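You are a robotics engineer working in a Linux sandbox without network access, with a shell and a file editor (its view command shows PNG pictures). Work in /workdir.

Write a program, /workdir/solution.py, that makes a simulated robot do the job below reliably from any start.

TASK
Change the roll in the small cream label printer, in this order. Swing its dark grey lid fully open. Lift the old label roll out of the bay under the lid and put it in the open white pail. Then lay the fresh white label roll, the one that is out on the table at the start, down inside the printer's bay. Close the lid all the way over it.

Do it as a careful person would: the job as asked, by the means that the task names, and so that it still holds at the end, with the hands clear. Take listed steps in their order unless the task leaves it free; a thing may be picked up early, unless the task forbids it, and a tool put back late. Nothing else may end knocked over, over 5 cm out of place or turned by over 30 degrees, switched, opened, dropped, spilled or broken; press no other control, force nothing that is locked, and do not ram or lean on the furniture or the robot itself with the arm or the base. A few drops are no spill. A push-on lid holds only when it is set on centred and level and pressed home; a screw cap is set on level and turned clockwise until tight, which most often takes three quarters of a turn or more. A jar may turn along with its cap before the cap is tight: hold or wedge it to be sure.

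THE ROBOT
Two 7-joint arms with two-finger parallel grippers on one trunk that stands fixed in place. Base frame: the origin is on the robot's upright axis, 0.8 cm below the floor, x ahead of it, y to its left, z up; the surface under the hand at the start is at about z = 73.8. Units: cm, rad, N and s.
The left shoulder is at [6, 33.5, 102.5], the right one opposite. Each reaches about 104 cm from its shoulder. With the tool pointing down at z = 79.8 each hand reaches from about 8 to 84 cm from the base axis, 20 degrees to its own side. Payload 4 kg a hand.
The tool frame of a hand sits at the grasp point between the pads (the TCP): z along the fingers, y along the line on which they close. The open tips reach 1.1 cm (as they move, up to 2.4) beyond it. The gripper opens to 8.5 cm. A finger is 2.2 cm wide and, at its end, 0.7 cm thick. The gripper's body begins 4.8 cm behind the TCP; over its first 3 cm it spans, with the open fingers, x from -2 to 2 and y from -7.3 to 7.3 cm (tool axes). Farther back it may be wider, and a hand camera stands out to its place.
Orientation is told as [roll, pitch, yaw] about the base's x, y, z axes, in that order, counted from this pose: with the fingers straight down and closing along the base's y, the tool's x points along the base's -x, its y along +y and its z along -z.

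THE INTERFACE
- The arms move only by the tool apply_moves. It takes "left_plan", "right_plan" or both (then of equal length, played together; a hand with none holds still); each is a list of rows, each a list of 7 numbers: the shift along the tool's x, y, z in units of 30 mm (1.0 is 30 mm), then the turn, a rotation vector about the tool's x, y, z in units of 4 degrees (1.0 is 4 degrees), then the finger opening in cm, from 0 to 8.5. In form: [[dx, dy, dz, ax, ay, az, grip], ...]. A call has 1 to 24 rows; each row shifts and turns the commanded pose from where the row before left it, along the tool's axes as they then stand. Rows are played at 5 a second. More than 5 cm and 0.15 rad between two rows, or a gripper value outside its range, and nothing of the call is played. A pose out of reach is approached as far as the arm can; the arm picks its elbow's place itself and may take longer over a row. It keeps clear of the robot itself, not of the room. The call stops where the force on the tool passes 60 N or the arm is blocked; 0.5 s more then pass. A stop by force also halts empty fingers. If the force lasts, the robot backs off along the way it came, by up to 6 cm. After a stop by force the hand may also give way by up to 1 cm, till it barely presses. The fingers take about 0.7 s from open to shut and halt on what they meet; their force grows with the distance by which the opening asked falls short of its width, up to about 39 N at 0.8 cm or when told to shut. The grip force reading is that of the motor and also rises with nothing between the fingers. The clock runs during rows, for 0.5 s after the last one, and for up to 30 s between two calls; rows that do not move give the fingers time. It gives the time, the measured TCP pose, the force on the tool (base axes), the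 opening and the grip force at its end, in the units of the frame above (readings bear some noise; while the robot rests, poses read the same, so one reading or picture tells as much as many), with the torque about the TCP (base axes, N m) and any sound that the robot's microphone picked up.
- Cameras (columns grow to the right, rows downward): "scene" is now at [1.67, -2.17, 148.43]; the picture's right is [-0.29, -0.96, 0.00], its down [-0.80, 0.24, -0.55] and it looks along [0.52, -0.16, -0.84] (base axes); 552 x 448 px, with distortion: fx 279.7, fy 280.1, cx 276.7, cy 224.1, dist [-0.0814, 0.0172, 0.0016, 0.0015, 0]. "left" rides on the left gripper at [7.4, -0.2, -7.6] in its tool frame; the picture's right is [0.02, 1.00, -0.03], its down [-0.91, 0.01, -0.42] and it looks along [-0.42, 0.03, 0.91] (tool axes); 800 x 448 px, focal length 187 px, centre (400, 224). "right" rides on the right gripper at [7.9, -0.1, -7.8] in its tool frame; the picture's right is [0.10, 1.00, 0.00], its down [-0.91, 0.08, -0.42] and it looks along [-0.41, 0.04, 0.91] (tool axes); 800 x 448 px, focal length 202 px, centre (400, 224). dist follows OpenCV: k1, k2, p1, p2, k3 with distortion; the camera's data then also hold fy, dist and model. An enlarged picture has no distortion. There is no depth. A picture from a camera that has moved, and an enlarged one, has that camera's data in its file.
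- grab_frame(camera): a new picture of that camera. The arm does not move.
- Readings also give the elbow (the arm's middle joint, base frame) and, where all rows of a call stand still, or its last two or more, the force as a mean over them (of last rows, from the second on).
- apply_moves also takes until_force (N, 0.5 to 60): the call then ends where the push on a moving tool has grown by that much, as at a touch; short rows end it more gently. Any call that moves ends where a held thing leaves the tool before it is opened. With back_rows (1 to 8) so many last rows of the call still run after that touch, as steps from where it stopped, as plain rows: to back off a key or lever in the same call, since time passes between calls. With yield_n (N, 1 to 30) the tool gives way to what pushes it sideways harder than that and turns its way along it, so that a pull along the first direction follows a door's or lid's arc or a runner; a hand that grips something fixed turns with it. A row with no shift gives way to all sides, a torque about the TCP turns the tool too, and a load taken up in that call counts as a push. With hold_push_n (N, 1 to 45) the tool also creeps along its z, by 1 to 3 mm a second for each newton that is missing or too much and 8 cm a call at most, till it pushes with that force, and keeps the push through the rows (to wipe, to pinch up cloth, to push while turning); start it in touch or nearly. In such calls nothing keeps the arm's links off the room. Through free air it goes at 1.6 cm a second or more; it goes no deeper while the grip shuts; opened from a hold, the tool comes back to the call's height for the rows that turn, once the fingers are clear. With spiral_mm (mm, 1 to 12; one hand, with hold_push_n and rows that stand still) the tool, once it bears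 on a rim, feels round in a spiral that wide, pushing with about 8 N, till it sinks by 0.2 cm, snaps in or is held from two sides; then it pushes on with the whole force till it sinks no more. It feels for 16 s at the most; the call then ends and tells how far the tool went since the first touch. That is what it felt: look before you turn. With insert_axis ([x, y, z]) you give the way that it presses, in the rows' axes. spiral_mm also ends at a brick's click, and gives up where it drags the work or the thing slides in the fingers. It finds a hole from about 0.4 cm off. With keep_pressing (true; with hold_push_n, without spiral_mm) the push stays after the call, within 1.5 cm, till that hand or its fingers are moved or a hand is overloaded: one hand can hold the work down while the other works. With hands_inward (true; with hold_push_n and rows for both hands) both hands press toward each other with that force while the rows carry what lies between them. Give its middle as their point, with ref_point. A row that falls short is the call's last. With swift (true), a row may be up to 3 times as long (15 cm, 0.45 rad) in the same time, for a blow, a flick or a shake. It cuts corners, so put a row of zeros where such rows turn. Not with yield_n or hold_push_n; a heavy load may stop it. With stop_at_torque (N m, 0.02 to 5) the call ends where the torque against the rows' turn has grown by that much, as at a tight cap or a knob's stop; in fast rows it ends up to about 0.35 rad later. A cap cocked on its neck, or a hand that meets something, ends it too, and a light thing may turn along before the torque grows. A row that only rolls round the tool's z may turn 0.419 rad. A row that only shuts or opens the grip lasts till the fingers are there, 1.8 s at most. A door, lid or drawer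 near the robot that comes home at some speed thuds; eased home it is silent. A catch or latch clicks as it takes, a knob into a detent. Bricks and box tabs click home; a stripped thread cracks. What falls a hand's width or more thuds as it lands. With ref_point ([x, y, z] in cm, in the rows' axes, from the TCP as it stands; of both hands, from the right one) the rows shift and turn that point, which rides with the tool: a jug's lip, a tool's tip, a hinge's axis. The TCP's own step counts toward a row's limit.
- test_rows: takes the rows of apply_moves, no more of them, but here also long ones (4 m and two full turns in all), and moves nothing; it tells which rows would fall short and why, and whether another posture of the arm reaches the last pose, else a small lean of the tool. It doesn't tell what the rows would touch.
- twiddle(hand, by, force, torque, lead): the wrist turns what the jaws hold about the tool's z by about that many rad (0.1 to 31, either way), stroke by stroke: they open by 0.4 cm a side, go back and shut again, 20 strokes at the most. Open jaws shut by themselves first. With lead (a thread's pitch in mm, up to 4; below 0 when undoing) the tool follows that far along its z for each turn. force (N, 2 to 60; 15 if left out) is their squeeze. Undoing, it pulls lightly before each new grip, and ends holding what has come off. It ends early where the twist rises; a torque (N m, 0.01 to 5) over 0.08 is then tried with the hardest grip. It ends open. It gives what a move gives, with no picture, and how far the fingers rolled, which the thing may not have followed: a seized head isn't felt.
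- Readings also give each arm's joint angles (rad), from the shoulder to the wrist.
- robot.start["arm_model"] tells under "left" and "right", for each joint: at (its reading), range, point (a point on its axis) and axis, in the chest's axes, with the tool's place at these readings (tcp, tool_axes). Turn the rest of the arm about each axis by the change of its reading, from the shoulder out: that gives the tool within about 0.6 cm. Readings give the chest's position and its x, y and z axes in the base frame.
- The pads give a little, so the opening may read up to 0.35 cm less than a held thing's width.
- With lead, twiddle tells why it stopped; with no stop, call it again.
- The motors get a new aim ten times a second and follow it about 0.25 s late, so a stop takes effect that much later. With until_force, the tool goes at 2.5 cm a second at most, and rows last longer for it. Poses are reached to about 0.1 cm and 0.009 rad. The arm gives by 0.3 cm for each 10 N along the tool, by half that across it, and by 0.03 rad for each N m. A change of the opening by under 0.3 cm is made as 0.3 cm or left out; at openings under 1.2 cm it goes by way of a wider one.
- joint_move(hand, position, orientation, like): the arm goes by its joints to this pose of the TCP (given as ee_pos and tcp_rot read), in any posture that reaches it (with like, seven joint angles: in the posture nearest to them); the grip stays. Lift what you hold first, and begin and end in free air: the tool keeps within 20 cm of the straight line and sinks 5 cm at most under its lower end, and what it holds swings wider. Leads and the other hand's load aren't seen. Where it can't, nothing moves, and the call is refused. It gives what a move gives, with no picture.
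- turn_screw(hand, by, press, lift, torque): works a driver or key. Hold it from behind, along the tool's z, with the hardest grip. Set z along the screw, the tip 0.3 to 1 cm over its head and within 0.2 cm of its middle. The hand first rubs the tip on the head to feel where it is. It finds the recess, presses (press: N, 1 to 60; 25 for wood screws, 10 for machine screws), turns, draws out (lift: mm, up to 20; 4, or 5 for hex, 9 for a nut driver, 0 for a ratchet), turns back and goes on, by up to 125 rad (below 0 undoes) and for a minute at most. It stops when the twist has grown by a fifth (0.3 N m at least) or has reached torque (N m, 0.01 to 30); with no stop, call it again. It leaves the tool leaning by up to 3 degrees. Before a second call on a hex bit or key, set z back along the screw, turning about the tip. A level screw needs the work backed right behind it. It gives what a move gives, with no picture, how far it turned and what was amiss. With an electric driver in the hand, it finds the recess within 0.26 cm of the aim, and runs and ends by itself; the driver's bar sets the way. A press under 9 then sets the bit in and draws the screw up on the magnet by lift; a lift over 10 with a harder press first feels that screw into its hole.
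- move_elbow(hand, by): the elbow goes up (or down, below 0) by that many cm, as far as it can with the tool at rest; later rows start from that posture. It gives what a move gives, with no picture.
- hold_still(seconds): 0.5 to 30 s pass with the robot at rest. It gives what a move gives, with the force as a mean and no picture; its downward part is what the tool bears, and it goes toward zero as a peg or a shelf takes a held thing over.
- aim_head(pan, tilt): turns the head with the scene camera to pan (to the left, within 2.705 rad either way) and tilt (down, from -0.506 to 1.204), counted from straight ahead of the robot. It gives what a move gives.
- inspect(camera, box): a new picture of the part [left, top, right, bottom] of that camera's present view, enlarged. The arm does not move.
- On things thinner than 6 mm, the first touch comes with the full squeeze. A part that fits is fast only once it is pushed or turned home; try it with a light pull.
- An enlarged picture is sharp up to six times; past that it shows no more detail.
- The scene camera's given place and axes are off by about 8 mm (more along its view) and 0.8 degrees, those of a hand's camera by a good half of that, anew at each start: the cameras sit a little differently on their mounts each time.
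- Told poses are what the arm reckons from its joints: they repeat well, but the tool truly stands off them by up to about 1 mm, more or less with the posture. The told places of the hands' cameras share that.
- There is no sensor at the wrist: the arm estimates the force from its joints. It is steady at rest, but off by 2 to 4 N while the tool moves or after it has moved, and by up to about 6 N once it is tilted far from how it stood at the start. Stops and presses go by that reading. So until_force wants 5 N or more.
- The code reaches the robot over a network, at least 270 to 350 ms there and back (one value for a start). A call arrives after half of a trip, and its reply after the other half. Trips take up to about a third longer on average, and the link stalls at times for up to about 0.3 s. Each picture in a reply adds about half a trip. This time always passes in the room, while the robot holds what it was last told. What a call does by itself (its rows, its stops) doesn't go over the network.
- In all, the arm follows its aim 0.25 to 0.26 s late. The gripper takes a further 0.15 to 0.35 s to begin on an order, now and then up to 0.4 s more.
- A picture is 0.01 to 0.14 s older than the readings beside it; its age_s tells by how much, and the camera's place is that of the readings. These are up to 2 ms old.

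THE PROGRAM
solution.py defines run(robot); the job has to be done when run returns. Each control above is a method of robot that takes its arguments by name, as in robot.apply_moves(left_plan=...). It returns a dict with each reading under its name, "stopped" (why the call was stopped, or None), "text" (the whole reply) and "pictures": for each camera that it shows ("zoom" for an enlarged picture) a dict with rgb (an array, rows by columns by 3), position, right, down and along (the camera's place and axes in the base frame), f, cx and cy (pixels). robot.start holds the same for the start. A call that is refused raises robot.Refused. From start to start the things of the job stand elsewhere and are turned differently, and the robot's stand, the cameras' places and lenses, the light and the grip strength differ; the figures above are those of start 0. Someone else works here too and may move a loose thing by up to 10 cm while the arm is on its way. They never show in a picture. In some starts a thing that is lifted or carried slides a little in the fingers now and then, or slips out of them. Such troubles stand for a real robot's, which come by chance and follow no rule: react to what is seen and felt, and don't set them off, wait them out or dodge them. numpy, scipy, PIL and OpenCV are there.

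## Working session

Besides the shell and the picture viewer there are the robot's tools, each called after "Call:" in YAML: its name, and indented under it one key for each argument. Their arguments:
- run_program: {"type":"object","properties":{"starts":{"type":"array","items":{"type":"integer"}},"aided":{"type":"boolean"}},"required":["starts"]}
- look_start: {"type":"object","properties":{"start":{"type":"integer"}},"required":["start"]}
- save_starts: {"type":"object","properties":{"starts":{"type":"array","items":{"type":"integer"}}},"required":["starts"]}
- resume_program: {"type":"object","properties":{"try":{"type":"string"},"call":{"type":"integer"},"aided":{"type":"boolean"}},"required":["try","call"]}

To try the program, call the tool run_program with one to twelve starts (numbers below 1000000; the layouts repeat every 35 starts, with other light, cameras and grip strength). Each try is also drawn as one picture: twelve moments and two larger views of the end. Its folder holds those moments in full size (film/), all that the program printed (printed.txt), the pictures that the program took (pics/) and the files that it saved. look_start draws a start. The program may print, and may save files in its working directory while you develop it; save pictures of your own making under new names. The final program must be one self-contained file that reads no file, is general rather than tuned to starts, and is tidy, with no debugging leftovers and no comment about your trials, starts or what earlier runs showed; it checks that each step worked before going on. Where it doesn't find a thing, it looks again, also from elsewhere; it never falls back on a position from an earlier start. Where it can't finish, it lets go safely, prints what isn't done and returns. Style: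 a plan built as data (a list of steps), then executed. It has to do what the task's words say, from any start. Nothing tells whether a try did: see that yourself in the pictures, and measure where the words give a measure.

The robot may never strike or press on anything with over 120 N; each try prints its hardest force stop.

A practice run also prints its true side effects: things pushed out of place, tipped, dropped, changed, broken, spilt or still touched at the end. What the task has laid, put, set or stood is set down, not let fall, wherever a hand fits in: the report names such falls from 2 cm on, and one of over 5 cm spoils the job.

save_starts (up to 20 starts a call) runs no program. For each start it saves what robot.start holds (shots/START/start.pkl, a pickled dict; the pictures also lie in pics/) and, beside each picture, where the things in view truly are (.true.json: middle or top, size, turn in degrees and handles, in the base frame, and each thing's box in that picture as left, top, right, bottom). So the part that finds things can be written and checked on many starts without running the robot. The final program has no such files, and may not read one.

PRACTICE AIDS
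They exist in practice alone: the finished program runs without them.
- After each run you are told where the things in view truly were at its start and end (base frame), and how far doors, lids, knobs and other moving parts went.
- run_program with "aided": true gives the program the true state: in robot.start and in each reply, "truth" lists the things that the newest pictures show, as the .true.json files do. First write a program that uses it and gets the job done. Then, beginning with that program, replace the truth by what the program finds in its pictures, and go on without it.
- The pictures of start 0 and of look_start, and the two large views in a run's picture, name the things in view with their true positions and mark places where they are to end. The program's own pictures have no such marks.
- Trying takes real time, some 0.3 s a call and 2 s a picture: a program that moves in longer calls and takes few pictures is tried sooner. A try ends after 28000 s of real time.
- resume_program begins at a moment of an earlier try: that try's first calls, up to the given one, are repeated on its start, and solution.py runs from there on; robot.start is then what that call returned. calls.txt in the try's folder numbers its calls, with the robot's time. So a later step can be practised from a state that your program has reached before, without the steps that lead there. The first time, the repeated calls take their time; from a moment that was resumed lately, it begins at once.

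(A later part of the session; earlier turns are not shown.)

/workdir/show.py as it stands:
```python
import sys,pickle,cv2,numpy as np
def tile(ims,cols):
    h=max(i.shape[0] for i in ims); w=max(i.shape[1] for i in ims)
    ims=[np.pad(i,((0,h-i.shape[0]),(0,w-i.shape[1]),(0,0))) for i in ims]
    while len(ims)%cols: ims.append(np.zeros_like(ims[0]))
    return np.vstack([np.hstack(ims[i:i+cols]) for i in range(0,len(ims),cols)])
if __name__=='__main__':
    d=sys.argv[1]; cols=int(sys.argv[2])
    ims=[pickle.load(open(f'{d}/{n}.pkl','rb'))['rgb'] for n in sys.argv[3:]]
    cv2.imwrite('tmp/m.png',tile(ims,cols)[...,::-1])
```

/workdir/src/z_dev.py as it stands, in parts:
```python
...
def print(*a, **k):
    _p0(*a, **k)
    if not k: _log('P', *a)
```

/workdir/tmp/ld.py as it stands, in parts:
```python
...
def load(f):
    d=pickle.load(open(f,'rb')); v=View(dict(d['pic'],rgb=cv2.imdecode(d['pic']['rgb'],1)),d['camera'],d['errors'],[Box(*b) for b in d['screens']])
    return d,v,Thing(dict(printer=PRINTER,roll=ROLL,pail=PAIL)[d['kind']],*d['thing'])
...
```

```bash
cd /workdir && cat src/b_arm.py && cat src/z_dev.py && cat tmp/ed.py && cat tmp/ld.py && cat lg.sh
```

```text
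# ------------------------------------------------------------------ arms

WIDE, PAD_HALF, TIP_THICKNESS = 8.5, 1.1, 0.7
WRIST, KNUCKLES, CAMERA = np.array([[0, 0, -31], [0, 0, -7], [7.6, 0, -7.7]])  # in the tool's frame
EASY_REACH, FULL_REACH = 68.5, 71.5  # from the shoulder to the wrist


class Pose(namedtuple("Pose", "place axes")):
    def at(self, local):
        return self.place + self.axes @ local

    def shifted(self, by):
        return Pose(self.place + by, self.axes)


def attitude(heading, lean):
    """Tool axes with the fingers leaning from straight down toward the heading, and the camera on that side."""
    return turn(UP, heading) @ turn(LEFT, -lean) @ np.diag([1, -1, -1])


def pose_with(local, point, axes):
    """The pose that brings a point of the tool to a point in the room."""
    return Pose(point - axes @ local, axes)


def tip_reach(opening):
    """How far the fingertips reach beyond the TCP; they swing on links."""
    return np.sqrt(5.75 ** 2 - (opening / 2 - 0.57) ** 2) - 3.3


def gripper_boxes(pose, opening):
    """Boxes round the gripper; the last one holds its camera."""
    half, tip = opening / 2, tip_reach(opening)
    finger = [((-PAD_HALF, half, tip - 3.8), (PAD_HALF, half + 1.2, tip)),
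              ((-1.9, half - 1, -5.5), (1.9, half + 3.1, tip - 3.8)),
              ((-2, 0, -9.5), (2, 6.8, -4.8))]
    body = [((-3.7, -3.7, -31), (3.7, 3.7, -7.8)), ((-5.8, -2.3, -12), (9.5, 2.3, -7.8))]
    return [Box(pose.place, pose.axes * [1, side, 1], np.array(low), np.array(high))
            for side, spans in [(-1, finger), (1, finger + body)] for low, high in spans]


def waypoints(start, poses, step):
    """Poses on straight lines from start through the given ones, at most step and 7 degrees apart."""
    found = []
    for end in poses:
        spin = Rotation.from_matrix(start.axes.T @ end.axes).as_rotvec(degrees=True)
        count = int(max(norm(end.place - start.place) / step, norm(spin) / 7)) + 1
        found += [Pose(start.place + share * (end.place - start.place), start.axes @ turn(spin, share))
                  for share in np.arange(1, count + 1) / count]
        start = end
    return found


class Link:
    """The robot, its latest readings and the number of clicks that it has heard."""

    def __init__(self, robot):
        self.robot, self.readings, self.clicks = robot, dict(robot.start), 0

    def call(self, control, **arguments):
        try:
            reply = getattr(self.robot, control)(**arguments)
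        except self.robot.Refused as refusal:
            raise Mishap(f"{control} was refused: {refusal}") from refusal
        self.readings.update(reply)
        self.clicks += "click" in reply["text"]
        return reply


class Hand:
    def __init__(self, link, name, side):
        self.link, self.name, self.side = link, name, side
        self.shoulder = np.array([6, side * 33.5, 102.5])
        self.rest = Pose(self.shoulder + [46, side * 18.5, 12.5], attitude(0, 10))
        self.opening = WIDE
        self.load = None  # the name of the roll that it has taken
        self.grasp = None  # that roll's middle in the tool's frame
        self.taken_at = None  # the pose in which it took that roll

    def read(self, what):
        return np.array(self.link.readings[f"{self.name}_{what}"])

    @property
    def pose(self):
        return Pose(self.read("ee_pos"), Rotation.from_euler("xyz", self.read("tcp_rot")).as_matrix() * [-1, 1, -1])

    @property
    def width(self):
        return float(self.read("grip_width"))

    @property
    def gripping(self):
        return self.width > self.opening + 0.4

    @property
    def resting(self):
        return norm(self.pose.place - self.rest.place) < 2

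    def strain(self, pose):
        """How far the wrist lies outside the range in which the arm moves freely."""
        arm = pose.at(WRIST) - self.shoulder
        return max(norm(arm) - EASY_REACH, 32 - norm(arm[:2]), 0)

    def reaching(self, local, point, heading, lean):
        """Like pose_with, for the lean nearest to the given one that suits the arm."""
        leans = sorted(range(-10, 60), key=lambda other: abs(other - lean))
        return min((pose_with(local, point, attitude(heading, other)) for other in leans), key=self.strain)

    def vantage(self, point, heading, lean, distance):
        """A pose from which the hand's camera sees a point past the fingers and their load."""
        sight = turn(LEFT, -3 if self.load else -12) @ UP
        return self.reaching(CAMERA + distance * sight, point, heading, lean)

    def eased(self, pose):
        """The pose, shifted level as far as it takes to bring it within reach."""
        *level, height = pose.at(WRIST) - self.shoulder
        out = np.clip(norm(level), 24, np.sqrt(max(FULL_REACH ** 2 - height ** 2, 24 ** 2)))
        return pose.shifted(np.append(level, 0) * (out / norm(level) - 1))

    def play(self, rows, guard=None):
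        limit = {"until_force": guard} if guard else {}
        for first in range(0, len(rows), 24):
            plan = [[*map(float, row), self.opening] for row in rows[first:first + 24]]
            reply = self.link.call("apply_moves", **{f"{self.name}_plan": plan}, **limit)
            if self.load and not self.gripping:
                raise Mishap(f"the {self.load} has left the fingers")
            if reply["stopped"]:
                return

    def grip(self, opening):
        self.opening = float(np.clip(opening, 0, WIDE))
        self.play([np.zeros(6)])

    def seize(self, width, name):
        self.grip(width - 1.2)
        if abs(self.width - width) > 0.6:
            raise Mishap(f"the fingers have missed the {name}")

    def move(self, poses, step=4, guard=None):
        """Head through the poses, till the force has grown by guard."""
        route = [self.pose] + waypoints(self.pose, poses, step)
        self.play([[*(end.place - start.place) @ start.axes / 3,
                    *Rotation.from_matrix(start.axes.T @ end.axes).as_rotvec(degrees=True) / 4]
                   for start, end in zip(route, route[1:])], guard)

    def nudge(self, by, step=1.5):
        self.move([self.pose.shifted(by)], step)

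    def go(self, pose, step=0.5):
        """Feel the way to a pose."""
        for _ in range(3):
            self.move([pose], step, guard=10)
            if norm(self.pose.place - pose.place) < 0.25:
                return
        raise Mishap(f"the {self.name} hand was held up on its way")

    def press(self, force):
        """Push down till the force is reached, aiming a little inward, since the arm gives outward."""
        outward = turn(UP, bearing(self.pose.place - self.shoulder)) @ AHEAD
        self.move([self.pose.shifted(-8 * UP - 1.4 * outward)], step=0.35, guard=force)

    def progress(self, route):
        """The index of the route's pose that the hand is nearest to."""
        return int(np.argmin([norm(pose.place - self.pose.place) for pose in route]))

    def unwind(self):
        """Go to the rest pose by the joints, with the elbow up."""
        self.link.call("joint_move", hand=self.name, position=self.rest.place.tolist(),
                       orientation=Rotation.from_matrix(self.rest.axes * [-1, 1, -1]).as_euler("xyz").tolist(),
                       like=[-0.43 * self.side, 0.55, 0, 1.4, 0, 0.9, 0.43 * self.side])


# ---- dev only
import pickle as _pk, time as _tm, inspect as _ins
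np.set_printoptions(precision=2, suppress=True, linewidth=200)
_S = dict(n=0, truth=[], link=None)
def _log(*a):
    with open('log.txt', 'a') as f: print(int(_S['link'].readings['t']) if _S['link'] else 0, *a, file=f)
def _who():
    return '/'.join([f.function for f in _ins.stack(0)[2:9] if f.function not in ('play', 'move', 'carry_out', 'run', '<module>', '_call')][:3][::-1])
_c0 = Link.call
def _call(self, control, **a):
    _S['link'] = self
    r = _c0(self, control, **a)
    if r.get('truth') and r.get('pictures'): _S['truth'] = r['truth']
    if r.get('pictures'): _S['pic'] = r['pictures']
    h = a.get('hand') or ('left' if 'left_plan' in a else 'right' if 'right_plan' in a else None)
    if h:
        L = self.readings
        _log('M', _who(), h[0], np.round(L[h+'_ee_pos'], 1), 'F', np.round(L[h+'_ft_force']).astype(int), 'w', L[h+'_grip_width'], int(L[h+'_grip_force']), 'q', np.round(L[h+'_joint angles'], 1),
             *['!'+l[:100] for l in r['text'].split('\n') if not l.startswith(('t:', 'left_', 'right_', 'chest', 'head', 'left joints', 'right joints'))])
    return r
Link.call = _call
def _err(t):
    T = _S['truth']
    if t.parts is PRINTER:
        for x in T:
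            if x['name'] == 'printer lid': return 'err', t.place - x['pivot'], 'lid %.1f' % x['now']
        return ()
    c = t.at(UP*6.77) if t.parts is PAIL else t.place
    X = [x for x in T if x['name'] == ('small pail' if t.parts is PAIL else 'label roll')]
    if not X: return ()
    x = min(X, key=lambda x: norm(c - x['centre'])); return 'err', c - x['centre'], x['yaw'], x['tilt']
_v0 = View.__init__
def _vi(self, picture, *a, **k):
    _v0(self, picture, *a, **k); self.raw = {k: v for k, v in picture.items() if k != 'rgb' and k != 'dist'}
View.__init__ = _vi
_s0 = View.support
def _sup(self, t):
    v = _s0(self, t); _S['n'] += 1
    kind = 'printer' if t.parts is PRINTER else 'pail' if t.parts is PAIL else 'roll'
    _log('V', _S['n'], _who(), self.camera, kind, 'sup %.2f' % v, t.place.round(1), 'yaw %.1f s %.3f p %.1f' % t[2:], *_err(t))
    im = self.rgb.copy()
    for u in self.project(self.outline(t).points(t)): cv2.circle(im, tuple(np.round(u*16).astype(int)), 16, (255, 255, 0), -1, cv2.LINE_AA, 4)
    cv2.putText(im, '%d %s %.2f' % (_S['n'], kind, v), (5, 25), 0, .9, (255, 0, 255), 2)
    cv2.imwrite('v%03d.jpg' % _S['n'], im[..., ::-1])
    _pk.dump(dict(pic=dict(self.raw, rgb=cv2.imencode('.png', self.rgb)[1]), camera=self.camera, errors=self.mount_errors, screens=[tuple(b) for b in self.screens], kind=kind, thing=tuple(t)[1:], truth=_S['truth'], who=_who(), sup=v), open('v%03d.pkl' % _S['n'], 'wb'))
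    return v
View.support = _sup
_p0 = print
def print(*a, **k):
    _p0(*a, **k)
    if not k: _log('P', *a)

def sub(f, a, b):
    f = dict(a='src/a_see.py', b='src/b_arm.py', c='src/c_job.py').get(f, f)
    s = open(f).read(); assert s.count(a) == 1, (f, a, s.count(a)); open(f, 'w').write(s.replace(a, b))
def between(f, a, b, new):
    f = dict(a='src/a_see.py', b='src/b_arm.py', c='src/c_job.py').get(f, f)
    s = open(f).read(); i = s.index(a); j = s.index(b, i); open(f, 'w').write(s[:i] + new + s[j:])
import sys,pickle,glob,time; sys.path[:0]=['.','src','tmp']
from a_see import *
from show import tile
from t2 import draw
np.set_printoptions(precision=2,suppress=True,linewidth=200)
def load(f):
    d=pickle.load(open(f,'rb')); v=View(dict(d['pic'],rgb=cv2.imdecode(d['pic']['rgb'],1)),d['camera'],d['errors'],[Box(*b) for b in d['screens']])
    return d,v,Thing(dict(printer=PRINTER,roll=ROLL,pail=PAIL)[d['kind']],*d['thing'])
def each(pat,kind,who=''):
    for f in sorted(glob.glob(f'runs/{pat}/v*.pkl')):
        d=pickle.load(open(f,'rb'))
        if d['kind']==kind and who in d['who']: yield (f[5:-4],*load(f))
#!/bin/sh
# lg.sh RUN pattern
sed -E 's/ !(left|right) joints[^!]*//; s/  */ /g; s/\[ /[/g; s/ \]/]/g; s/_run_code\///' /workdir/runs/$1/log.txt | grep -E "$2"
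```

```bash
cd /workdir && sed -n 1,420p src/c_job.py
```

```text
# ------------------------------------------------------------------ the job

OLD, FRESH = "old roll", "fresh roll"
# The support that ends a search at once, that finds a thing, and that confirms it where it is expected.
CERTAIN, SURE, LIKELY = 0.85, 0.65, 0.5
PANS, TILT = (0, 0.5, -0.5), 0.95  # rad
BENCH = np.array([55, 0, 82])  # the middle of the room that the arms work in
FRONT = np.array([-8, 0, 2])  # the point of the printer that cameras aim at
CORNERS = np.array(list(product(np.linspace(0, 1, 4), repeat=3)))


class Job:
    def __init__(self, robot):
        self.link = Link(robot)
        self.hands = [Hand(self.link, "left", 1), Hand(self.link, "right", -1)]
        self.mount_errors = {camera: np.zeros(6) for camera in MOUNT_SLACK}
        self.things = {}  # each thing as it was last seen or left
        self.table = self.scale = None
        self.measured = False

    @property
    def printer(self):
        return self.things["printer"]

    @property
    def carrier(self):
        return next((hand for hand in self.hands if hand.load), None)

    def hand_near(self, name):
        return self.carrier or min(self.hands, key=lambda hand: norm(self.things[name].place - hand.shoulder))

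    def on_table(self, point, height):
        return np.append(point[:2], self.table + self.scale * height)

    def roll_in_bay(self):
        return Thing(ROLL, self.printer.at(CRADLE), self.printer.yaw + 90, self.scale, 90)

    def roll_in_pail(self):
        return Thing(ROLL, self.on_table(self.things["pail"].place, PAIL_FLOOR + ROLL_RADIUS), 90, self.scale, 90)

    def roll_in_hand(self, hand):
        return Thing(ROLL, hand.pose.at(hand.grasp), bearing(hand.pose.axes[:, 1]), self.scale, 90)

    # ---- getting about

    def crowding(self, poses, but=None, grasp=None):
        """How much nearer than 1.5 cm a hand at these poses, or its roll, comes to any thing but one."""
        points = [box.origin + (box.low + CORNERS * (box.high - box.low)) @ box.axes.T
                  for pose in poses for box in gripper_boxes(pose, WIDE)]
        if grasp is not None:
            points += [pose.at(grasp) + (2 * CORNERS - 1) * ROLL_RADIUS * self.scale for pose in poses]
        points = np.vstack(points)
        boxes = [box for name, thing in self.things.items() if name != but for box in thing.boxes().values()]
        return max(0, *(1.5 - box.distance(points).min() for box in boxes))

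    def awkwardness(self, hand, poses, name):
        return max(map(hand.strain, poses)) + 10 * self.crowding(poses, but=name)

    def travel(self, hand, pose, heights=(17, 24)):
        """Go up, across at the first of the heights that is clear, and down to a pose."""
        for height in heights:
            start, end = (hand.eased(low.shifted(UP * max(self.table + self.scale * height - low.place[2], 0)))
                          for low in (hand.pose, pose))
            route = [start] + [hand.eased(point) for point in waypoints(start, [end], 3.9)]
            if not self.crowding(route, hand.load, hand.grasp):
                break
        for _ in range(3):
            hand.move(route + [hand.eased(pose)])
            if norm(hand.pose.place - hand.eased(pose).place) < 1:
                return
            route = route[hand.progress(route):]
        raise Mishap(f"the {hand.name} hand didn't get where it was sent")

    def park(self, but=None):
        for hand in self.hands:
            if hand is not but and not hand.resting:
                self.travel(hand, hand.rest, heights=[24])
                if not hand.load:
                    hand.unwind()

    def raise_hands(self):
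        for hand in self.hands:
            hand.unwind()

    # ---- looking

    def picture(self, camera, box=None):
        if box is None:
            picture = self.link.call("grab_frame", camera=camera)["pictures"][camera]
        else:
            picture = self.link.call("inspect", camera=camera, box=box)["pictures"]["zoom"]
        screens = [box for hand in self.hands for box in gripper_boxes(hand.pose, hand.width)[:-1]]
        return View(picture, camera, self.mount_errors, screens)

    def view_of(self, thing, camera, box=None):
        """A new picture, with all that may hide the thing in it."""
        view, hand = self.picture(camera, box), self.carrier
        if thing.parts is not PRINTER:
            view.screens += self.printer.solids().values()
        if thing.parts is not ROLL and hand:
            half = self.scale * np.array([ROLL_RADIUS, ROLL_WIDTH / 2, ROLL_RADIUS])
            view.screens.append(Box(hand.pose.at(hand.grasp), hand.pose.axes @ turn(LEFT, -35), -half, half))
        return view

    def close_up(self, thing, view):
        pixels = view.project(np.vstack([thing.at(part.points, part.hinged) for part in thing.parts.values()]))
        margin = 5 * view.pixels_per_cm(thing.place)
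        low, high = np.clip([pixels.min(0) - margin, pixels.max(0) + margin], 0, view.size).astype(int)
        if min(high - low) < 16 or max((high - low) / view.size) > 0.7:
            return view
        return self.view_of(thing, view.camera, low.tolist() + high.tolist())

    def sight(self, camera, expected, half, apart_from=None, tries=3):
        """The thing as a camera shows it within about half of the expected place, and the view; or None twice."""
        view = self.view_of(expected, camera)
        passed = [apart_from.place] if apart_from else []
        best, found = SURE, (None, None)
        for guess in proposals(view, expected, half, self.measured):
            if all(norm(guess.place - place) > 4 for place in passed):
                close = self.close_up(guess, view)
                thing = refined(guess, close, self.measured)
                support = close.support(thing)
                if support > best and (thing.parts is not ROLL or close.looks_white(thing)):
                    best, found = support, (thing, close)
                passed.append(guess.place)
                tries -= 1
            if not tries or best > CERTAIN:
                break
        return found

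    def sweep(self, expected, apart_from=None):
        """Sightings of a thing by the head's camera, as it looks over the table."""
        for pan in PANS:
            self.park()
            self.link.call("aim_head", pan=pan, tilt=TILT)
            thing, view = self.sight("scene", expected, 64, apart_from, tries=6)
            if thing:
                yield thing, view

    def look(self, hand, expected, half=8, apart_from=None):
        """Look for a thing near the expected place with a hand's camera, from two sides if need be."""
        self.park(but=hand)
        if expected.parts is PRINTER:
            point, lean = expected.at(FRONT), 42
        else:
            point, lean = expected.at(UP * (PAIL_HEIGHT if expected.parts is PAIL else 0)), 12
        heading = bearing(point - hand.shoulder) / 2
        for aside in (0, 1):
            self.travel(hand, hand.vantage(point, heading - 40 * aside * hand.side, lean + 12 * aside, 28))
            thing = self.sight(hand.name, expected, half, apart_from)[0]
            if thing:
                return thing
        return None

    def find(self, hand, name):
        """Find a thing with a hand's camera: where it was last, or else where the head's camera sees it."""
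        last, other = self.things[name], self.things.get({OLD: FRESH, FRESH: OLD}.get(name))
        anywhere = last._replace(place=np.append(BENCH[:2], last.place[2]))
        hideouts = []
        if last.parts is ROLL:
            anywhere, hideouts = last._replace(place=self.on_table(BENCH, ROLL_RADIUS)), [self.roll_in_bay()]
        for lead in chain([last], (thing for thing, _ in self.sweep(anywhere, other)), hideouts):
            thing = self.look(hand, lead, apart_from=other)
            if thing:
                self.things[name] = thing
                return thing
        raise Mishap(f"the {name} is nowhere to be seen")

    def locate(self, name):
        return self.find(self.hand_near(name), name)

    def confirmed(self, hand, thing, sags=(0,)):
        """The thing as the hand's camera shows it from close by, or None if it has gone."""
        view = self.view_of(thing, hand.name)
        slack = [1, 1, 0.5, 5, 0, 0] if thing.parts is ROLL else [1, 1, 0, 0, 0, 0]
        guesses = [view.best_match([thing.shifted(-sag * UP)], 1.2, 0.3)[1] for sag in sags]
        thing = max((fit(guess, [view], slack, (0.25, 0.1)) for guess in guesses), key=view.support)
        return thing if view.support(thing) > LIKELY else None

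    def approach(self, hand, name, pose, way_in):
        """Hover by a pose at a thing and make sure that it is still there. Returns the corrected pose."""
        self.travel(hand, pose.shifted(-way_in))
        before, now = self.things[name], self.confirmed(hand, self.things[name])
        if not now:
            raise Mishap(f"the {name} isn't where it was")
        self.things[name] = now
        pose = pose.shifted(now.place - before.place)
        hand.go(pose.shifted(-way_in))
        return pose

    def measure_printer(self):
        """Fit the printer and the camera mounts to views from the head and from both hands."""
        for printer, view in self.sweep(Thing(PRINTER, BENCH - KEY, 0, 1)):
            sightings, views = [printer], [view]
            self.take_as_printer(printer)
            for hand, (aside, lean, distance) in product(self.hands, [(0, 20, 34), (-55, 32, 28), (55, 32, 24)]):
                self.park(but=hand)
                point = self.printer.at(FRONT)
                heading = bearing(point - hand.shoulder) - aside * hand.side
                self.travel(hand, hand.vantage(point, heading, lean, distance))
                printer, view = self.sight(hand.name, self.printer._replace(scale=1), 0)
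                if printer:
                    sightings.append(printer)
                    views.append(view)
                    self.take_as_printer(crossed(sightings, views))
            if all(sum(view.camera == hand.name for view in views) >= 2 for hand in self.hands):
                self.take_as_printer(fit(self.printer, views, [2, 2, 2, 5, 0.1, 5], sightings=sightings))
                if min(view.support(self.printer) for view in views) > SURE:
                    self.measured, self.things[OLD] = True, self.roll_in_bay()
                    return
                self.mount_errors.update({camera: np.zeros(6) for camera in MOUNT_SLACK})
        raise Mishap("the printer wasn't seen well enough")

    def take_as_printer(self, printer):
        self.things["printer"], self.scale = printer, printer.scale
        self.table = printer.place[2] - printer.scale * HINGE_HEIGHT

    def spot(self, name, parts, height):
        """Find a thing on the table with the head's camera."""
        for thing, _ in self.sweep(Thing(parts, self.on_table(BENCH, height), 0, self.scale), self.things[OLD]):
            self.things[name] = thing
            return
        raise Mishap(f"the {name} is nowhere to be seen")

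    # ---- the lid

    def pinch(self, hand, angle, corner):
        """The pose in which a corner of the pads (1: the far one, -1: the near one) has the tab by its sides."""
        tab = self.printer._replace(pitch=angle).at([LID_FRONT - 0.85 / self.scale, 0, TAB_HEIGHT], True)
        pad = [0.7 * corner, 0, tip_reach(TAB_WIDTH * self.scale) - 0.4]
        return hand.reaching(pad, tab, self.printer.yaw, 28 + angle / 12)

    def swing(self, goal):
        """Swing the lid by its tab to an angle."""
        hand, start, width = self.hand_near("printer"), self.printer.pitch, TAB_WIDTH * self.scale
        corner = 1 if start + goal < LID_OPEN else -1
        way_in = self.printer.axes() @ [3, 0, -6]
        self.park(but=hand)
        hand.grip(width + 1.4)
        hand.go(self.approach(hand, "printer", self.pinch(hand, start, corner), way_in))
        hand.seize(width, "tab")
        angles = np.linspace(start, goal, int(abs(goal - start) / 2.5) + 2)
        hand.move([self.pinch(hand, angle, corner) for angle in angles[1:]])
        hand.grip(width + 1.4)
        hand.nudge(-way_in)
        if abs(self.locate("printer").pitch - goal) > 10:
            raise Mishap("the lid hasn't followed the hand")

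    def prying(self, hand, roll, tilt):
        """The pose with one fingertip on the deck under the tab, rolled onto its edge and tilted by so much."""
        axes = attitude(0, 90 - tilt) @ turn(UP, hand.side * (90 - roll))
        back, left, up = axes @ np.transpose([[x, hand.side * (WIDE / 2 + y), tip_reach(WIDE)]
                                              for x in (-PAD_HALF, PAD_HALF) for y in (0, TIP_THICKNESS)])
        tip = self.printer.axes() @ [back.max() + 0.15, left.mean(), up.min()]
        return Pose(self.printer.at([LID_FRONT, BETWEEN_KEYS, DECK]) - tip, self.printer.axes() @ axes)

    def unlatch_lid(self, last_tilt):
        """Twist a fingertip between the deck and the tab; a pull on a stiff catch would lift the printer."""
        if self.printer.pitch > LID_LATCHED:
            return
        hand = next(hand for hand in self.hands if hand is not self.hand_near("pail"))
        stroke = [(roll, 26 - roll / 9) for roll in range(0, 73, 9)] + [(72, last_tilt)]
        way_in = self.printer.axes() @ [3, 0, -5]
        self.park(but=hand)
        hand.grip(WIDE)
        first = self.approach(hand, "printer", self.prying(hand, *stroke[0]), way_in)
        route = [first.shifted(self.printer.axes() @ [back, 0, 0.4]) for back in (-1.8, 0)]
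        route += [self.prying(hand, *angles) for angles in stroke[1:]]
        hand.go(route[0])
        hand.move(route[1:2], step=0.3, guard=10)
        hand.move(route[2:], step=0.3, guard=30)
        hand.move(route[hand.progress(route)::-1] + [first.shifted(-way_in)], step=0.8)
        self.find(hand, "printer")

    def raise_lid(self):
        if self.printer.pitch <= LID_LATCHED:
            raise Mishap("the catch hasn't let go")
        if self.printer.pitch < 45:
            self.swing(55)
        self.swing(LID_OPEN + 1.5)

    def lid_is_open(self):
        return self.locate("printer").pitch > LID_OPEN - 2.5

    def lower_lid(self):
        for goal in (52, 8):
            if self.printer.pitch > goal + 10:
                self.swing(goal)

    def press_lid_home(self):
        """Press on the lid's front, harder each time, till its catch clicks."""
        hand, clicks = self.hand_near("printer"), self.link.clicks
        spot = self.printer.at([LID_FRONT + 0.9, 0, LID_TOP + 0.4], True)
        pose = hand.reaching([-PAD_HALF, 0, tip_reach(0)], spot, self.printer.yaw, 12)
        hand.grip(0)
        hand.go(self.approach(hand, "printer", pose, -3 * UP))
        for force in (15, 30, 44, 57):
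            if self.link.clicks == clicks:
                hand.press(force)
        hand.nudge(5 * UP)
        hand.grip(WIDE)

    def lid_is_shut(self):
        return self.locate("printer").pitch <= LID_LATCHED

    # ---- the rolls

    def grab(self, hand, name, width):
        hand.seize(width * self.scale, name)
        hand.load, hand.taken_at = name, hand.pose
        hand.grasp = (self.things[name].place - hand.pose.place) @ hand.pose.axes * [1, 0, 1]

    def set_down(self, hand, pose, room=0.45):
        """Lower the roll till it bears, near this pose, and open the fingers by so much."""
        hand.go(pose.shifted(1.8 * UP))
        for _ in range(3):
            hand.move([pose.shifted(-0.8 * UP)], step=0.22, guard=7)
            if hand.pose.place[2] < pose.place[2] + 0.6:
                break
        self.things[hand.load] = self.roll_in_hand(hand)
        hand.load = hand.grasp = None
        hand.grip(hand.width + room)

    def tip_over(self, hand, name):
        """Take a standing roll across its round side, turn it by a quarter and lay it down close by."""
        middle = self.things[name].place
        headings = sorted(range(20, 160, 5), key=lambda heading: abs(heading - 90))
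        poses = [Pose(middle + 0.3 * UP, attitude(-hand.side * heading, 55)) for heading in headings]
        pose = min(poses, key=lambda pose: self.awkwardness(hand, [pose], name))
        hand.grip(WIDE)
        hand.go(self.approach(hand, name, pose, 5 * pose.axes[:, 2] - 3 * UP))
        self.grab(hand, name, 2 * ROLL_RADIUS)

        def laying(bed):
            return pose_with(hand.grasp, bed, attitude(-90 * hand.side, -35))

        def cost(bed):
            return self.awkwardness(hand, [laying(bed), self.face_grip(hand, bed, 0)], name) + 0.3 * norm(bed - middle)

        pose = laying(min(middle + UP * self.scale * (ROLL_RADIUS - ROLL_WIDTH / 2) + grid(12, 3), key=cost))
        self.travel(hand, pose.shifted(3 * UP), heights=(7, 17, 24))
        self.set_down(hand, pose, room=WIDE)
        hand.nudge(-7 * pose.axes[:, 2])

    def face_grip(self, hand, middle, heading):
        return hand.reaching([0, 0, tip_reach(ROLL_WIDTH * self.scale)], middle + UP, heading, 18)

    def take(self, name, beside):
        """Lift a roll by its flat faces, with the hand that is nearer to the thing named beside."""
        if self.carrier:
            return
        hand = self.hand_near(beside)
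        roll = self.find(hand, name)
        if norm(roll.place - self.roll_in_pail().place) < PAIL_RADIUS:
            raise Mishap(f"the {name} lies in the pail")
        if not roll.pitch:
            self.tip_over(hand, name)
            roll = self.find(hand, name)
        if not roll.pitch:
            raise Mishap(f"the {name} still stands")
        hand.grip(ROLL_WIDTH * self.scale + 1.2)
        pose = self.approach(hand, name, self.face_grip(hand, roll.place, wrap(roll.yaw + 90, 180)), -6 * UP)
        hand.go(pose.shifted(2 * UP))
        hand.grip(ROLL_WIDTH * self.scale + 0.4)  # the bay leaves no more room for the fingers
        hand.move([pose], step=0.4, guard=12)
        self.grab(hand, name, ROLL_WIDTH)
        hand.nudge(8 * UP, step=1)

    def regauge(self, hand):
        """See where the roll now sits between the fingers."""
        roll = self.confirmed(hand, self.roll_in_hand(hand), sags=(0, 0.6, 1.2, 1.8, 2.4))
        if roll:
            hand.grasp = (roll.place - hand.pose.place) @ hand.pose.axes * [1, 0, 1]

    def set_in_pail(self):
        hand, bed = self.carrier, self.roll_in_pail().place
        pose = pose_with(hand.grasp, bed, attitude(bearing(bed - hand.shoulder) / 2, 6))
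        pose = pose.shifted((bed - pose.at(KNUCKLES)) * [1, 1, 0])  # they only just fit in
        way_in = -UP * (PAIL_HEIGHT * self.scale + 2.5)
        pose = self.approach(hand, "pail", pose, way_in)
        self.regauge(hand)
        self.set_down(hand, pose.shifted((bed - pose.at(hand.grasp)) * UP))
        hand.go(pose.shifted(-way_in))

    def lay_in_bay(self):
        hand, way_in = self.carrier, -UP * 9.5 * self.scale
        pose = hand.reaching(hand.grasp, self.roll_in_bay().place, self.printer.yaw, 20)
        self.approach(hand, "printer", pose, way_in)
        self.regauge(hand)
        pose = pose_with(hand.grasp, self.roll_in_bay().place, pose.axes)
        hand.go(pose.shifted(-0.8 * way_in))
        self.set_down(hand, pose)
        hand.nudge(-way_in, step=1)

    def seen_in(self, name, holder, bed):
        """Look into the pail or the printer for a roll; bed tells where it would lie."""
        self.locate(holder)
        roll = self.look(self.hand_near(holder), bed(), half=0)
        if roll:
            self.things[name] = roll
        return roll

    def old_roll_is_in_pail(self):
        return self.seen_in(OLD, "pail", self.roll_in_pail) is not None

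    def fresh_roll_is_in_bay(self):
        roll = self.seen_in(FRESH, "printer", self.roll_in_bay)
        return roll is not None and roll.pitch > 0 and norm(roll.place - self.roll_in_bay().place) < 2

    # ---- after a mishap

    def back_off(self):
        """Note where a lost roll fell, and draw the hands back from what they touch."""
        for hand in self.hands:
            if hand.load and not hand.gripping:
                roll = self.roll_in_hand(hand)
                self.things[hand.load] = roll._replace(place=self.on_table(roll.place, ROLL_RADIUS))
                hand.load = hand.grasp = None
```

```bash
cd /workdir && sed -n 412,482p src/c_job.py; ls runs | tail -12; cat vs.py rep.py
```

```text
    # ---- after a mishap

    def back_off(self):
        """Note where a lost roll fell, and draw the hands back from what they touch."""
        for hand in self.hands:
            if hand.load and not hand.gripping:
                roll = self.roll_in_hand(hand)
                self.things[hand.load] = roll._replace(place=self.on_table(roll.place, ROLL_RADIUS))
                hand.load = hand.grasp = None
            if not hand.load and hand.gripping:
                hand.grip(hand.width + 1)
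        for hand in self.hands:
            if not hand.resting:
                hand.nudge(5 * UP)

    def put_back(self):
        """Set a roll that is still held down where it was taken."""
        hand = self.carrier
        if hand:
            self.travel(hand, hand.taken_at.shifted(9 * UP))
            self.set_down(hand, hand.taken_at)


# ------------------------------------------------------------------ the plan

Step = namedtuple("Step", "text actions check", defaults=(None,))
ATTEMPTS = 5

PLAN = [
    Step("raise the hands out of the view", [(Job.raise_hands,)]),
    Step("measure the printer", [(Job.measure_printer,)]),
    Step("find the pail", [(Job.spot, "pail", PAIL, 0)]),
    Step("find the fresh roll", [(Job.spot, FRESH, ROLL, ROLL_WIDTH / 2)]),
    Step("swing the lid fully open",
         [(Job.locate, "printer"), (Job.unlatch_lid, 16), (Job.unlatch_lid, 6), (Job.raise_lid,)], Job.lid_is_open),
    Step("put the old roll in the pail",
         [(Job.locate, "pail"), (Job.take, OLD, "pail"), (Job.set_in_pail,)], Job.old_roll_is_in_pail),
    Step("lay the fresh roll in the bay",
         [(Job.locate, "printer"), (Job.take, FRESH, FRESH), (Job.lay_in_bay,)], Job.fresh_roll_is_in_bay),
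    Step("close the lid", [(Job.lower_lid,), (Job.press_lid_home,)], Job.lid_is_shut),
    Step("take the hands away", [(Job.park,)]),
]
GIVE_UP = Step("let go and take the hands away", [(Job.back_off,), (Job.put_back,), (Job.park,)])


def carry_out(job, step):
    """Do a step, and do it again till its check is passed. Returns whether it is done."""
    for attempt in range(ATTEMPTS):
        try:
            if attempt:
                job.back_off()
                if step.check and not job.carrier and step.check(job):
                    return True
            for action, *arguments in step.actions:
                action(job, *arguments)
            if step.check and not step.check(job):
                raise Mishap("it doesn't look done")
            return True
        except Mishap as mishap:
            print(f"Trying to {step.text}: {mishap}.")
    return False


def run(robot):
    job = Job(robot)
    for number, step in enumerate(PLAN):
        if not carry_out(job, step):
            carry_out(job, GIVE_UP)
            print("Not done:", "; ".join(left.text for left in PLAN[number:]))
            return
    print("The roll is changed.")
018_start16
018_start32
018_start4
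018_start7
019_start35
019_start36
019_start40
019_start41
019_start44
019_start46
019_start60
019_start62
import sys,cv2
from show import tile
# vs.py cols scale run:n,n ...
ims=[]
for a in sys.argv[3:]:
    r,ns=a.split(':')
    ims+=[cv2.imread(f'runs/{r}/v{int(n):03d}.jpg') for n in ns.split(',')]
f=float(sys.argv[2]); cv2.imwrite('tmp/m.png',cv2.resize(tile(ims,int(sys.argv[1])),None,fx=f,fy=f,interpolation=cv2.INTER_AREA))
import sys,re,glob,collections,numpy as np
# per-caller summary of supports and errors
D=collections.defaultdict(list)
for f in sorted(sum([glob.glob(f'runs/{p}/log.txt') for p in sys.argv[1:]],[])):
    for l in open(f):
        m=re.match(r'\d+ V (\d+) (\S+) (\w+) (\w+) sup (\S+) \[.*?\] yaw \S+ s \S+ p (\S+)(?: err \[(.*?)\])?',l)
        if m:
            e=np.array(m[7].split(),float) if m[7] else np.zeros(3)
            D[(m[4],m[2][-32:],m[3]=='scene')].append((float(m[5]),np.hypot(*e[:2]),abs(e[2]),f[5:-8].replace('_start',':')+'/'+m[1]))
for k,v in sorted(D.items()):
    v.sort(); w=max(v,key=lambda x:x[1])
    print(k[0],k[1],len(v),'low',[(x[0],x[3]) for x in v[:2]],'med %.2f'%np.median([x[0] for x in v]),'xy %.2f/%.2f'%(np.median([x[1] for x in v]),w[1]),w[3],'z %.2f'%max(x[2] for x in v))
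```

```bash
cd /workdir && python3 - <<'E'
import pickle,glob,numpy as np
f=sorted(glob.glob('shots/*/start.pkl'))[0]
d=pickle.load(open(f,'rb'))
print(f,[k for k in d if k not in('pictures','text')])
for h in('left','right'):
    m=d['arm_model'][h]; print(h,type(m))
    for k,v in m.items(): print(k,np.round(v,3).tolist() if not isinstance(v,(dict,str)) and not (isinstance(v,list) and isinstance(v[0],dict)) else v)
E
```

```text
shots/0/start.pkl ['stopped', 't', 'left_ee_pos', 'left_tcp_rot', 'left_ft_force', 'left_wrist_torque', 'left_grip_width', 'left_grip_force', 'left_joint angles', 'left_elbow', 'right_ee_pos', 'right_tcp_rot', 'right_ft_force', 'right_wrist_torque', 'right_grip_width', 'right_grip_force', 'right_joint angles', 'right_elbow', 'chest position', 'chest axes', 'head pan, tilt', 'arm_model']
left <class 'dict'>
at [0.002, 0.145, -0.383, 1.333, 0.054, 1.675, 2.766]
range [[-3.054, 3.054], [-2.199, 2.199], [-3.054, 3.054], [0.035, 2.531], [-3.054, 3.054], [-2.042, 2.042], [-3.054, 3.054]]
point [[6.0, 33.0, -12.84], [6.0, 33.54, 0.0], [9.03, 34.17, 20.82], [11.82, 33.57, 41.67], [30.87, 25.37, 43.86], [40.66, 21.49, 44.96], [40.65, 21.47, 28.22]]
axis [[0.0, 0.0, -1.0], [0.002, 1.0, 0.0], [0.144, -0.0, 0.99], [0.372, 0.927, -0.054], [0.925, -0.365, 0.104], [0.367, 0.93, -0.0], [-0.0, -0.0, -1.0]]Traceback (most recent call last):
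  File "<stdin>", line 7, in <module>
    return _wrapfunc(a, 'round', decimals=decimals, out=out)
    return _wrapit(obj, method, *args, **kwds)
    result = getattr(arr, method)(*args, **kwds)
numpy._core._exceptions._UFuncOutputCastingError: Cannot cast ufunc 'multiply' output from dtype('float64') to dtype('bool') with casting rule 'same_kind'
```

```bash
cd /workdir && python3 - <<'E'
import pickle,glob,numpy as np
f=sorted(glob.glob('shots/*/start.pkl'))[0]
d=pickle.load(open(f,'rb'))
for h in('left','right'):
    m=d['arm_model'][h]; print(h,type(m))
    for k,v in m.items(): print(k,v)
E
./lg.sh 019_start36 '.' | cut -c1-220 | head -50
```

```text
left <class 'dict'>
at [0.00244, 0.14451, -0.38275, 1.33273, 0.05376, 1.67464, 2.766]
range [[-3.05433, 3.05433], [-2.19911, 2.19911], [-3.05433, 3.05433], [0.03491, 2.53073], [-3.05433, 3.05433], [-2.04204, 2.04204], [-3.05433, 3.05433]]
point [[6.0, 33.0, -12.84], [6.0, 33.54, 0.0], [9.03, 34.17, 20.82], [11.82, 33.57, 41.67], [30.87, 25.37, 43.86], [40.66, 21.49, 44.96], [40.65, 21.47, 28.22]]
axis [[0.0, 0.0, -1.0], [0.0024, 1.0, 0.0], [0.1439, -0.0003, 0.9896], [0.3717, 0.9268, -0.0538], [0.9252, -0.3651, 0.1035], [0.3671, 0.9302, -0.0003], [-0.0001, -0.0002, -1.0]]
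slides [False, False, False, False, False, False, False]
tcp [40.65, 21.46, 14.01]
tool_axes [[-1.0, 0.0003, 0.0001], [0.0003, 1.0, -0.0002], [-0.0001, -0.0002, -1.0]]
right <class 'dict'>
at [0.58853, 0.11188, -0.01431, 1.30202, 0.0014, 1.72753, 2.53928]
range [[-3.05433, 3.05433], [-2.19911, 2.19911], [-3.05433, 3.05433], [0.03491, 2.53073], [-3.05433, 3.05433], [-2.04204, 2.04204], [-3.05433, 3.05433]]
point [[6.0, -33.0, -12.84], [6.3, -33.45, 0.0], [8.61, -32.67, 20.91], [10.2, -30.84, 41.81], [26.8, -18.65, 45.07], [35.41, -12.71, 46.73], [35.4, -12.69, 29.98]]
axis [[0.0, 0.0, 1.0], [-0.5551, 0.8318, 0.0], [-0.0929, -0.062, -0.9937], [-0.5669, 0.8238, 0.0016], [-0.8138, -0.5597, -0.1562], [-0.5667, 0.8239, 0.0003], [0.0, -0.0004, 1.0]]
slides [False, False, False, False, False, False, False]
tcp [35.4, -12.68, 15.78]
tool_axes [[-1.0, -0.0001, 0.0], [-0.0001, 1.0, 0.0004], [0.0, 0.0004, -1.0]]
7 M raise_hands/unwind l [52. 52. 115.] F [0 1 0] w 8.5 0 q [-0.6 0.3 -0.2 1.1 0. 1.5 0.4]
14 M raise_hands/unwind r [52. -52. 115.] F [-1 1 1] w 8.5 0 q [-0.4 0.3 0. 1.1 -0.1 1.5 0.4]
15 V 1 measure_printer/sweep/sight scene printer sup 0.81 [83.7 -6.5 91.3] yaw -7.2 s 1.000 p 22.7
15 V 2 measure_printer/sweep/sight scene printer sup 0.16 [34.9 -22.2 90.9] yaw -25.6 s 1.000 p 22.8
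15 V 3 measure_printer/sweep/sight scene printer sup 0.23 [26.8 -42.6 54.7] yaw -109.0 s 1.000 p 118.3
15 V 4 measure_printer/sweep/sight scene printer sup 0.23 [3.4 -17.9 98.3] yaw -181.9 s 1.000 p 68.4
15 V 5 measure_printer/sweep/sight scene printer sup 0.23 [55.7 -45.2 26.8] yaw -26.6 s 1.000 p 51.9
15 V 6 measure_printer/sweep/sight scene printer sup 0.15 [11.1 -30.1 75.7] yaw -164.3 s 1.000 p 7.4
40 M measure_printer/travel l [65.1 0.3 115.8] F [-2 -1 2] w 8.5 0 q [0.3 0.6 -0.4 0.8 0.3 1.3 -0.1]
40 V 7 measure_printer/sight left printer sup 0.89 [85.6 -6.9 92.1] yaw -7.2 s 1.000 p 8.8
46 M measure_printer/travel l [61.7 -13.6 101.3] F [0 2 0] w 8.5 0 q [1.2 1. 0.4 0.8 0.7 1.3 -1.6]
46 V 8 measure_printer/sight left printer sup 0.89 [85.2 -7.3 91.4] yaw -7.1 s 1.000 p 8.2
53 M measure_printer/travel l [76. 8.8 98.9] F [-1 0 2] w 8.5 0 q [0.2 1.1 0.9 0.8 1.4 -1.7 -1.3]
53 V 9 measure_printer/sight left printer sup 0.76 [86.1 -6.1 91.3] yaw -7.3 s 1.000 p 7.5
59 M measure_printer/park/travel l [51.9 52. 115.2] F [-2 1 2] w 8.5 0 q [0.3 0.7 1.6 1.2 2.3 -1.8 -2.1]
59 P Trying to measure the printer: joint_move was refused: it found no way there; nothing moved.
61 V 10 measure_printer/sweep/sight scene printer sup 0.81 [83.7 -6.5 91.3] yaw -7.2 s 1.000 p 22.7
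61 V 11 measure_printer/sweep/sight scene printer sup 0.19 [9.4 -30. 102.9] yaw -110.2 s 1.000 p 62.7
61 V 12 measure_printer/sweep/sight scene printer sup 0.22 [4.2 -18.6 95.9] yaw -181.7 s 1.000 p 71.5
61 V 13 measure_printer/sweep/sight scene printer sup 0.16 [35.6 -23. 88.7] yaw -25.8 s 1.000 p 24.1
61 V 14 measure_printer/sweep/sight scene printer sup 0.16 [4.7 -21.8 95.5] yaw -172.7 s 1.000 p 72.7
61 V 15 measure_printer/sweep/sight scene printer sup 0.25 [26.7 -42.4 55.9] yaw -109.4 s 1.000 p 120.4
85 M measure_printer/travel l [65.2 0.4 115.6] F [-1 1 2] w 8.5 0 q [1. 0.8 1.6 0.9 1.9 -1.6 -2.7]
85 V 16 measure_printer/sight left printer sup 0.92 [85.8 -6.9 92.6] yaw -7.2 s 1.000 p 3.5
90 M measure_printer/travel l [63.5 -6.1 109.2] F [0 2 2] w 8.5 0 q [1.3 1.3 2.2 1.2 1.6 -1.5 -3.1] !left hand out of reach, approached as far as the arm can: row 6 (row 6: joint 7 at its end (1 is at 
91 M measure_printer/travel l [63.6 -6. 109.1] F [0 2 2] w 8.5 0 q [1.3 1.3 2.2 1.2 1.6 -1.5 -3.1] !left hand out of reach, approached as far as the arm can: row 1 (row 1: joint 7 at its end (1 is at 
92 M measure_printer/travel l [63.6 -6. 109.1] F [0 2 2] w 8.5 0 q [1.3 1.3 2.2 1.2 1.6 -1.5 -3.1] !left hand out of reach, approached as far as the arm can: row 1 (row 1: joint 7 at its end (1 is at 
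92 P Trying to measure the printer: the left hand didn't get where it was sent.
93 M back_off/nudge l [63.6 -6. 109.7] F [-1 1 1] w 8.5 0 q [1.3 1.3 2.2 1.2 1.7 -1.5 -3.1] !left hand out of reach, approached as far as the arm can: row 1 (row 1: joint 7 at its end (1 is at 
98 M sweep/park/travel l [52.2 51.9 115.1] F [0 1 2] w 8.5 0 q [0.3 0.7 1.6 1.2 2.3 -1.8 -2.1]
98 P Trying to measure the printer: joint_move was refused: it found no way there; nothing moved.
100 V 17 measure_printer/sweep/sight scene printer sup 0.81 [83.7 -6.5 91.3] yaw -7.2 s 1.000 p 22.7
100 V 18 measure_printer/sweep/sight scene printer sup 0.16 [4.4 -21.5 95.8] yaw -174.2 s 1.000 p 71.0
100 V 19 measure_printer/sweep/sight scene printer sup 0.26 [32.4 -43.8 52.3] yaw -89.4 s 1.000 p 38.6
100 V 20 measure_printer/sweep/sight scene printer sup 0.23 [8.2 -26.3 84.1] yaw -164.1 s 1.000 p 82.3
100 V 21 measure_printer/sweep/sight scene printer sup 0.17 [5. -21.9 93.9] yaw -174.8 s 1.000 p 82.2
100 V 22 measure_printer/sweep/sight scene printer sup 0.17 [31. -42.1 55.2] yaw -91.4 s 1.000 p 41.3
122 M measure_printer/travel l [65.4 0.6 115.8] F [-1 0 0] w 8.5 0 q [1. 0.8 1.6 0.9 2. -1.6 -2.7]
122 V 23 measure_printer/sight left printer sup 0.88 [85.8 -6.9 92.3] yaw -7.2 s 1.000 p 8.2
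127 M measure_printer/travel l [63.8 -5.9 109.2] F [-1 1 1] w 8.5 0 q [1.3 1.3 2.1 1.2 1.7 -1.5 -3.1] !left hand out of reach, approached as far as the arm can: row 6 (row 6: joint 7 at its end (1 is at 
128 M measure_printer/travel l [63.8 -5.9 109.2] F [-1 1 2] w 8.5 0 q [1.3 1.3 2.1 1.2 1.7 -1.5 -3.1] !left hand out of reach, approached as far as the arm can: row 1 (row 1: joint 7 at its end (1 is at 
129 M measure_printer/travel l [63.8 -5.9 109.2] F [-1 1 2] w 8.5 0 q [1.3 1.3 2.1 1.2 1.7 -1.5 -3.1] !left hand out of reach, approached as far as the arm can: row 1 (row 1: joint 7 at its end (1 is at 
129 P Trying to measure the printer: the left hand didn't get where it was sent.
130 M back_off/nudge l [63.7 -5.9 110.1] F [-1 1 2] w 8.5 0 q [1.3 1.3 2.2 1.2 1.7 -1.5 -3.1] !left hand out of reach, approached as far as the arm can: row 1 (row 1: joint 7 at its end (1 is at 
135 M sweep/park/travel l [52.2 51.9 115.2] F [-2 1 1] w 8.5 0 q [0.3 0.7 1.6 1.2 2.3 -1.8 -2.1]
135 P Trying to measure the printer: joint_move was refused: it found no way there; nothing moved.
135 P Not done: measure the printer; find the pail; find the fresh roll; swing the lid fully open; put the old roll in the pail; lay the fresh roll in the bay; close the lid; take the hands away
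```

```bash
cd /workdir && grep -h "unwind" runs/019*/log.txt runs/018*/log.txt | sed -E 's/.* (l|r) \[.* q /\1 /; s/ !.*//; s/  */ /g' | sort | uniq -c | sort -rn | head -30
```

```text
     39 l [-0.6 0.3 -0.2 1.1 0. 1.5 0.4]
     30 r [-0.4 0.3 0. 1.1 -0.1 1.5 0.4]
     12 r [-0.4 0.3 -0. 1.1 -0.1 1.5 0.4]
      6 r [-0.5 0.3 -0. 1.1 -0.1 1.5 0.4]
      4 l [-0.6 0.3 -0.2 1.1 -0. 1.5 0.4]
      3 l [-0.6 0.3 -0.3 1.1 0. 1.5 0.4]
      3 l [-0.5 0.3 -0.1 1.1 -0. 1.5 0.4]
      1 r [-0.4 0.3 0. 1.1 -0.1 1.5 0.5]
      1 l [-0.5 0.3 -0.2 1.1 -0. 1.5 0.4]
```

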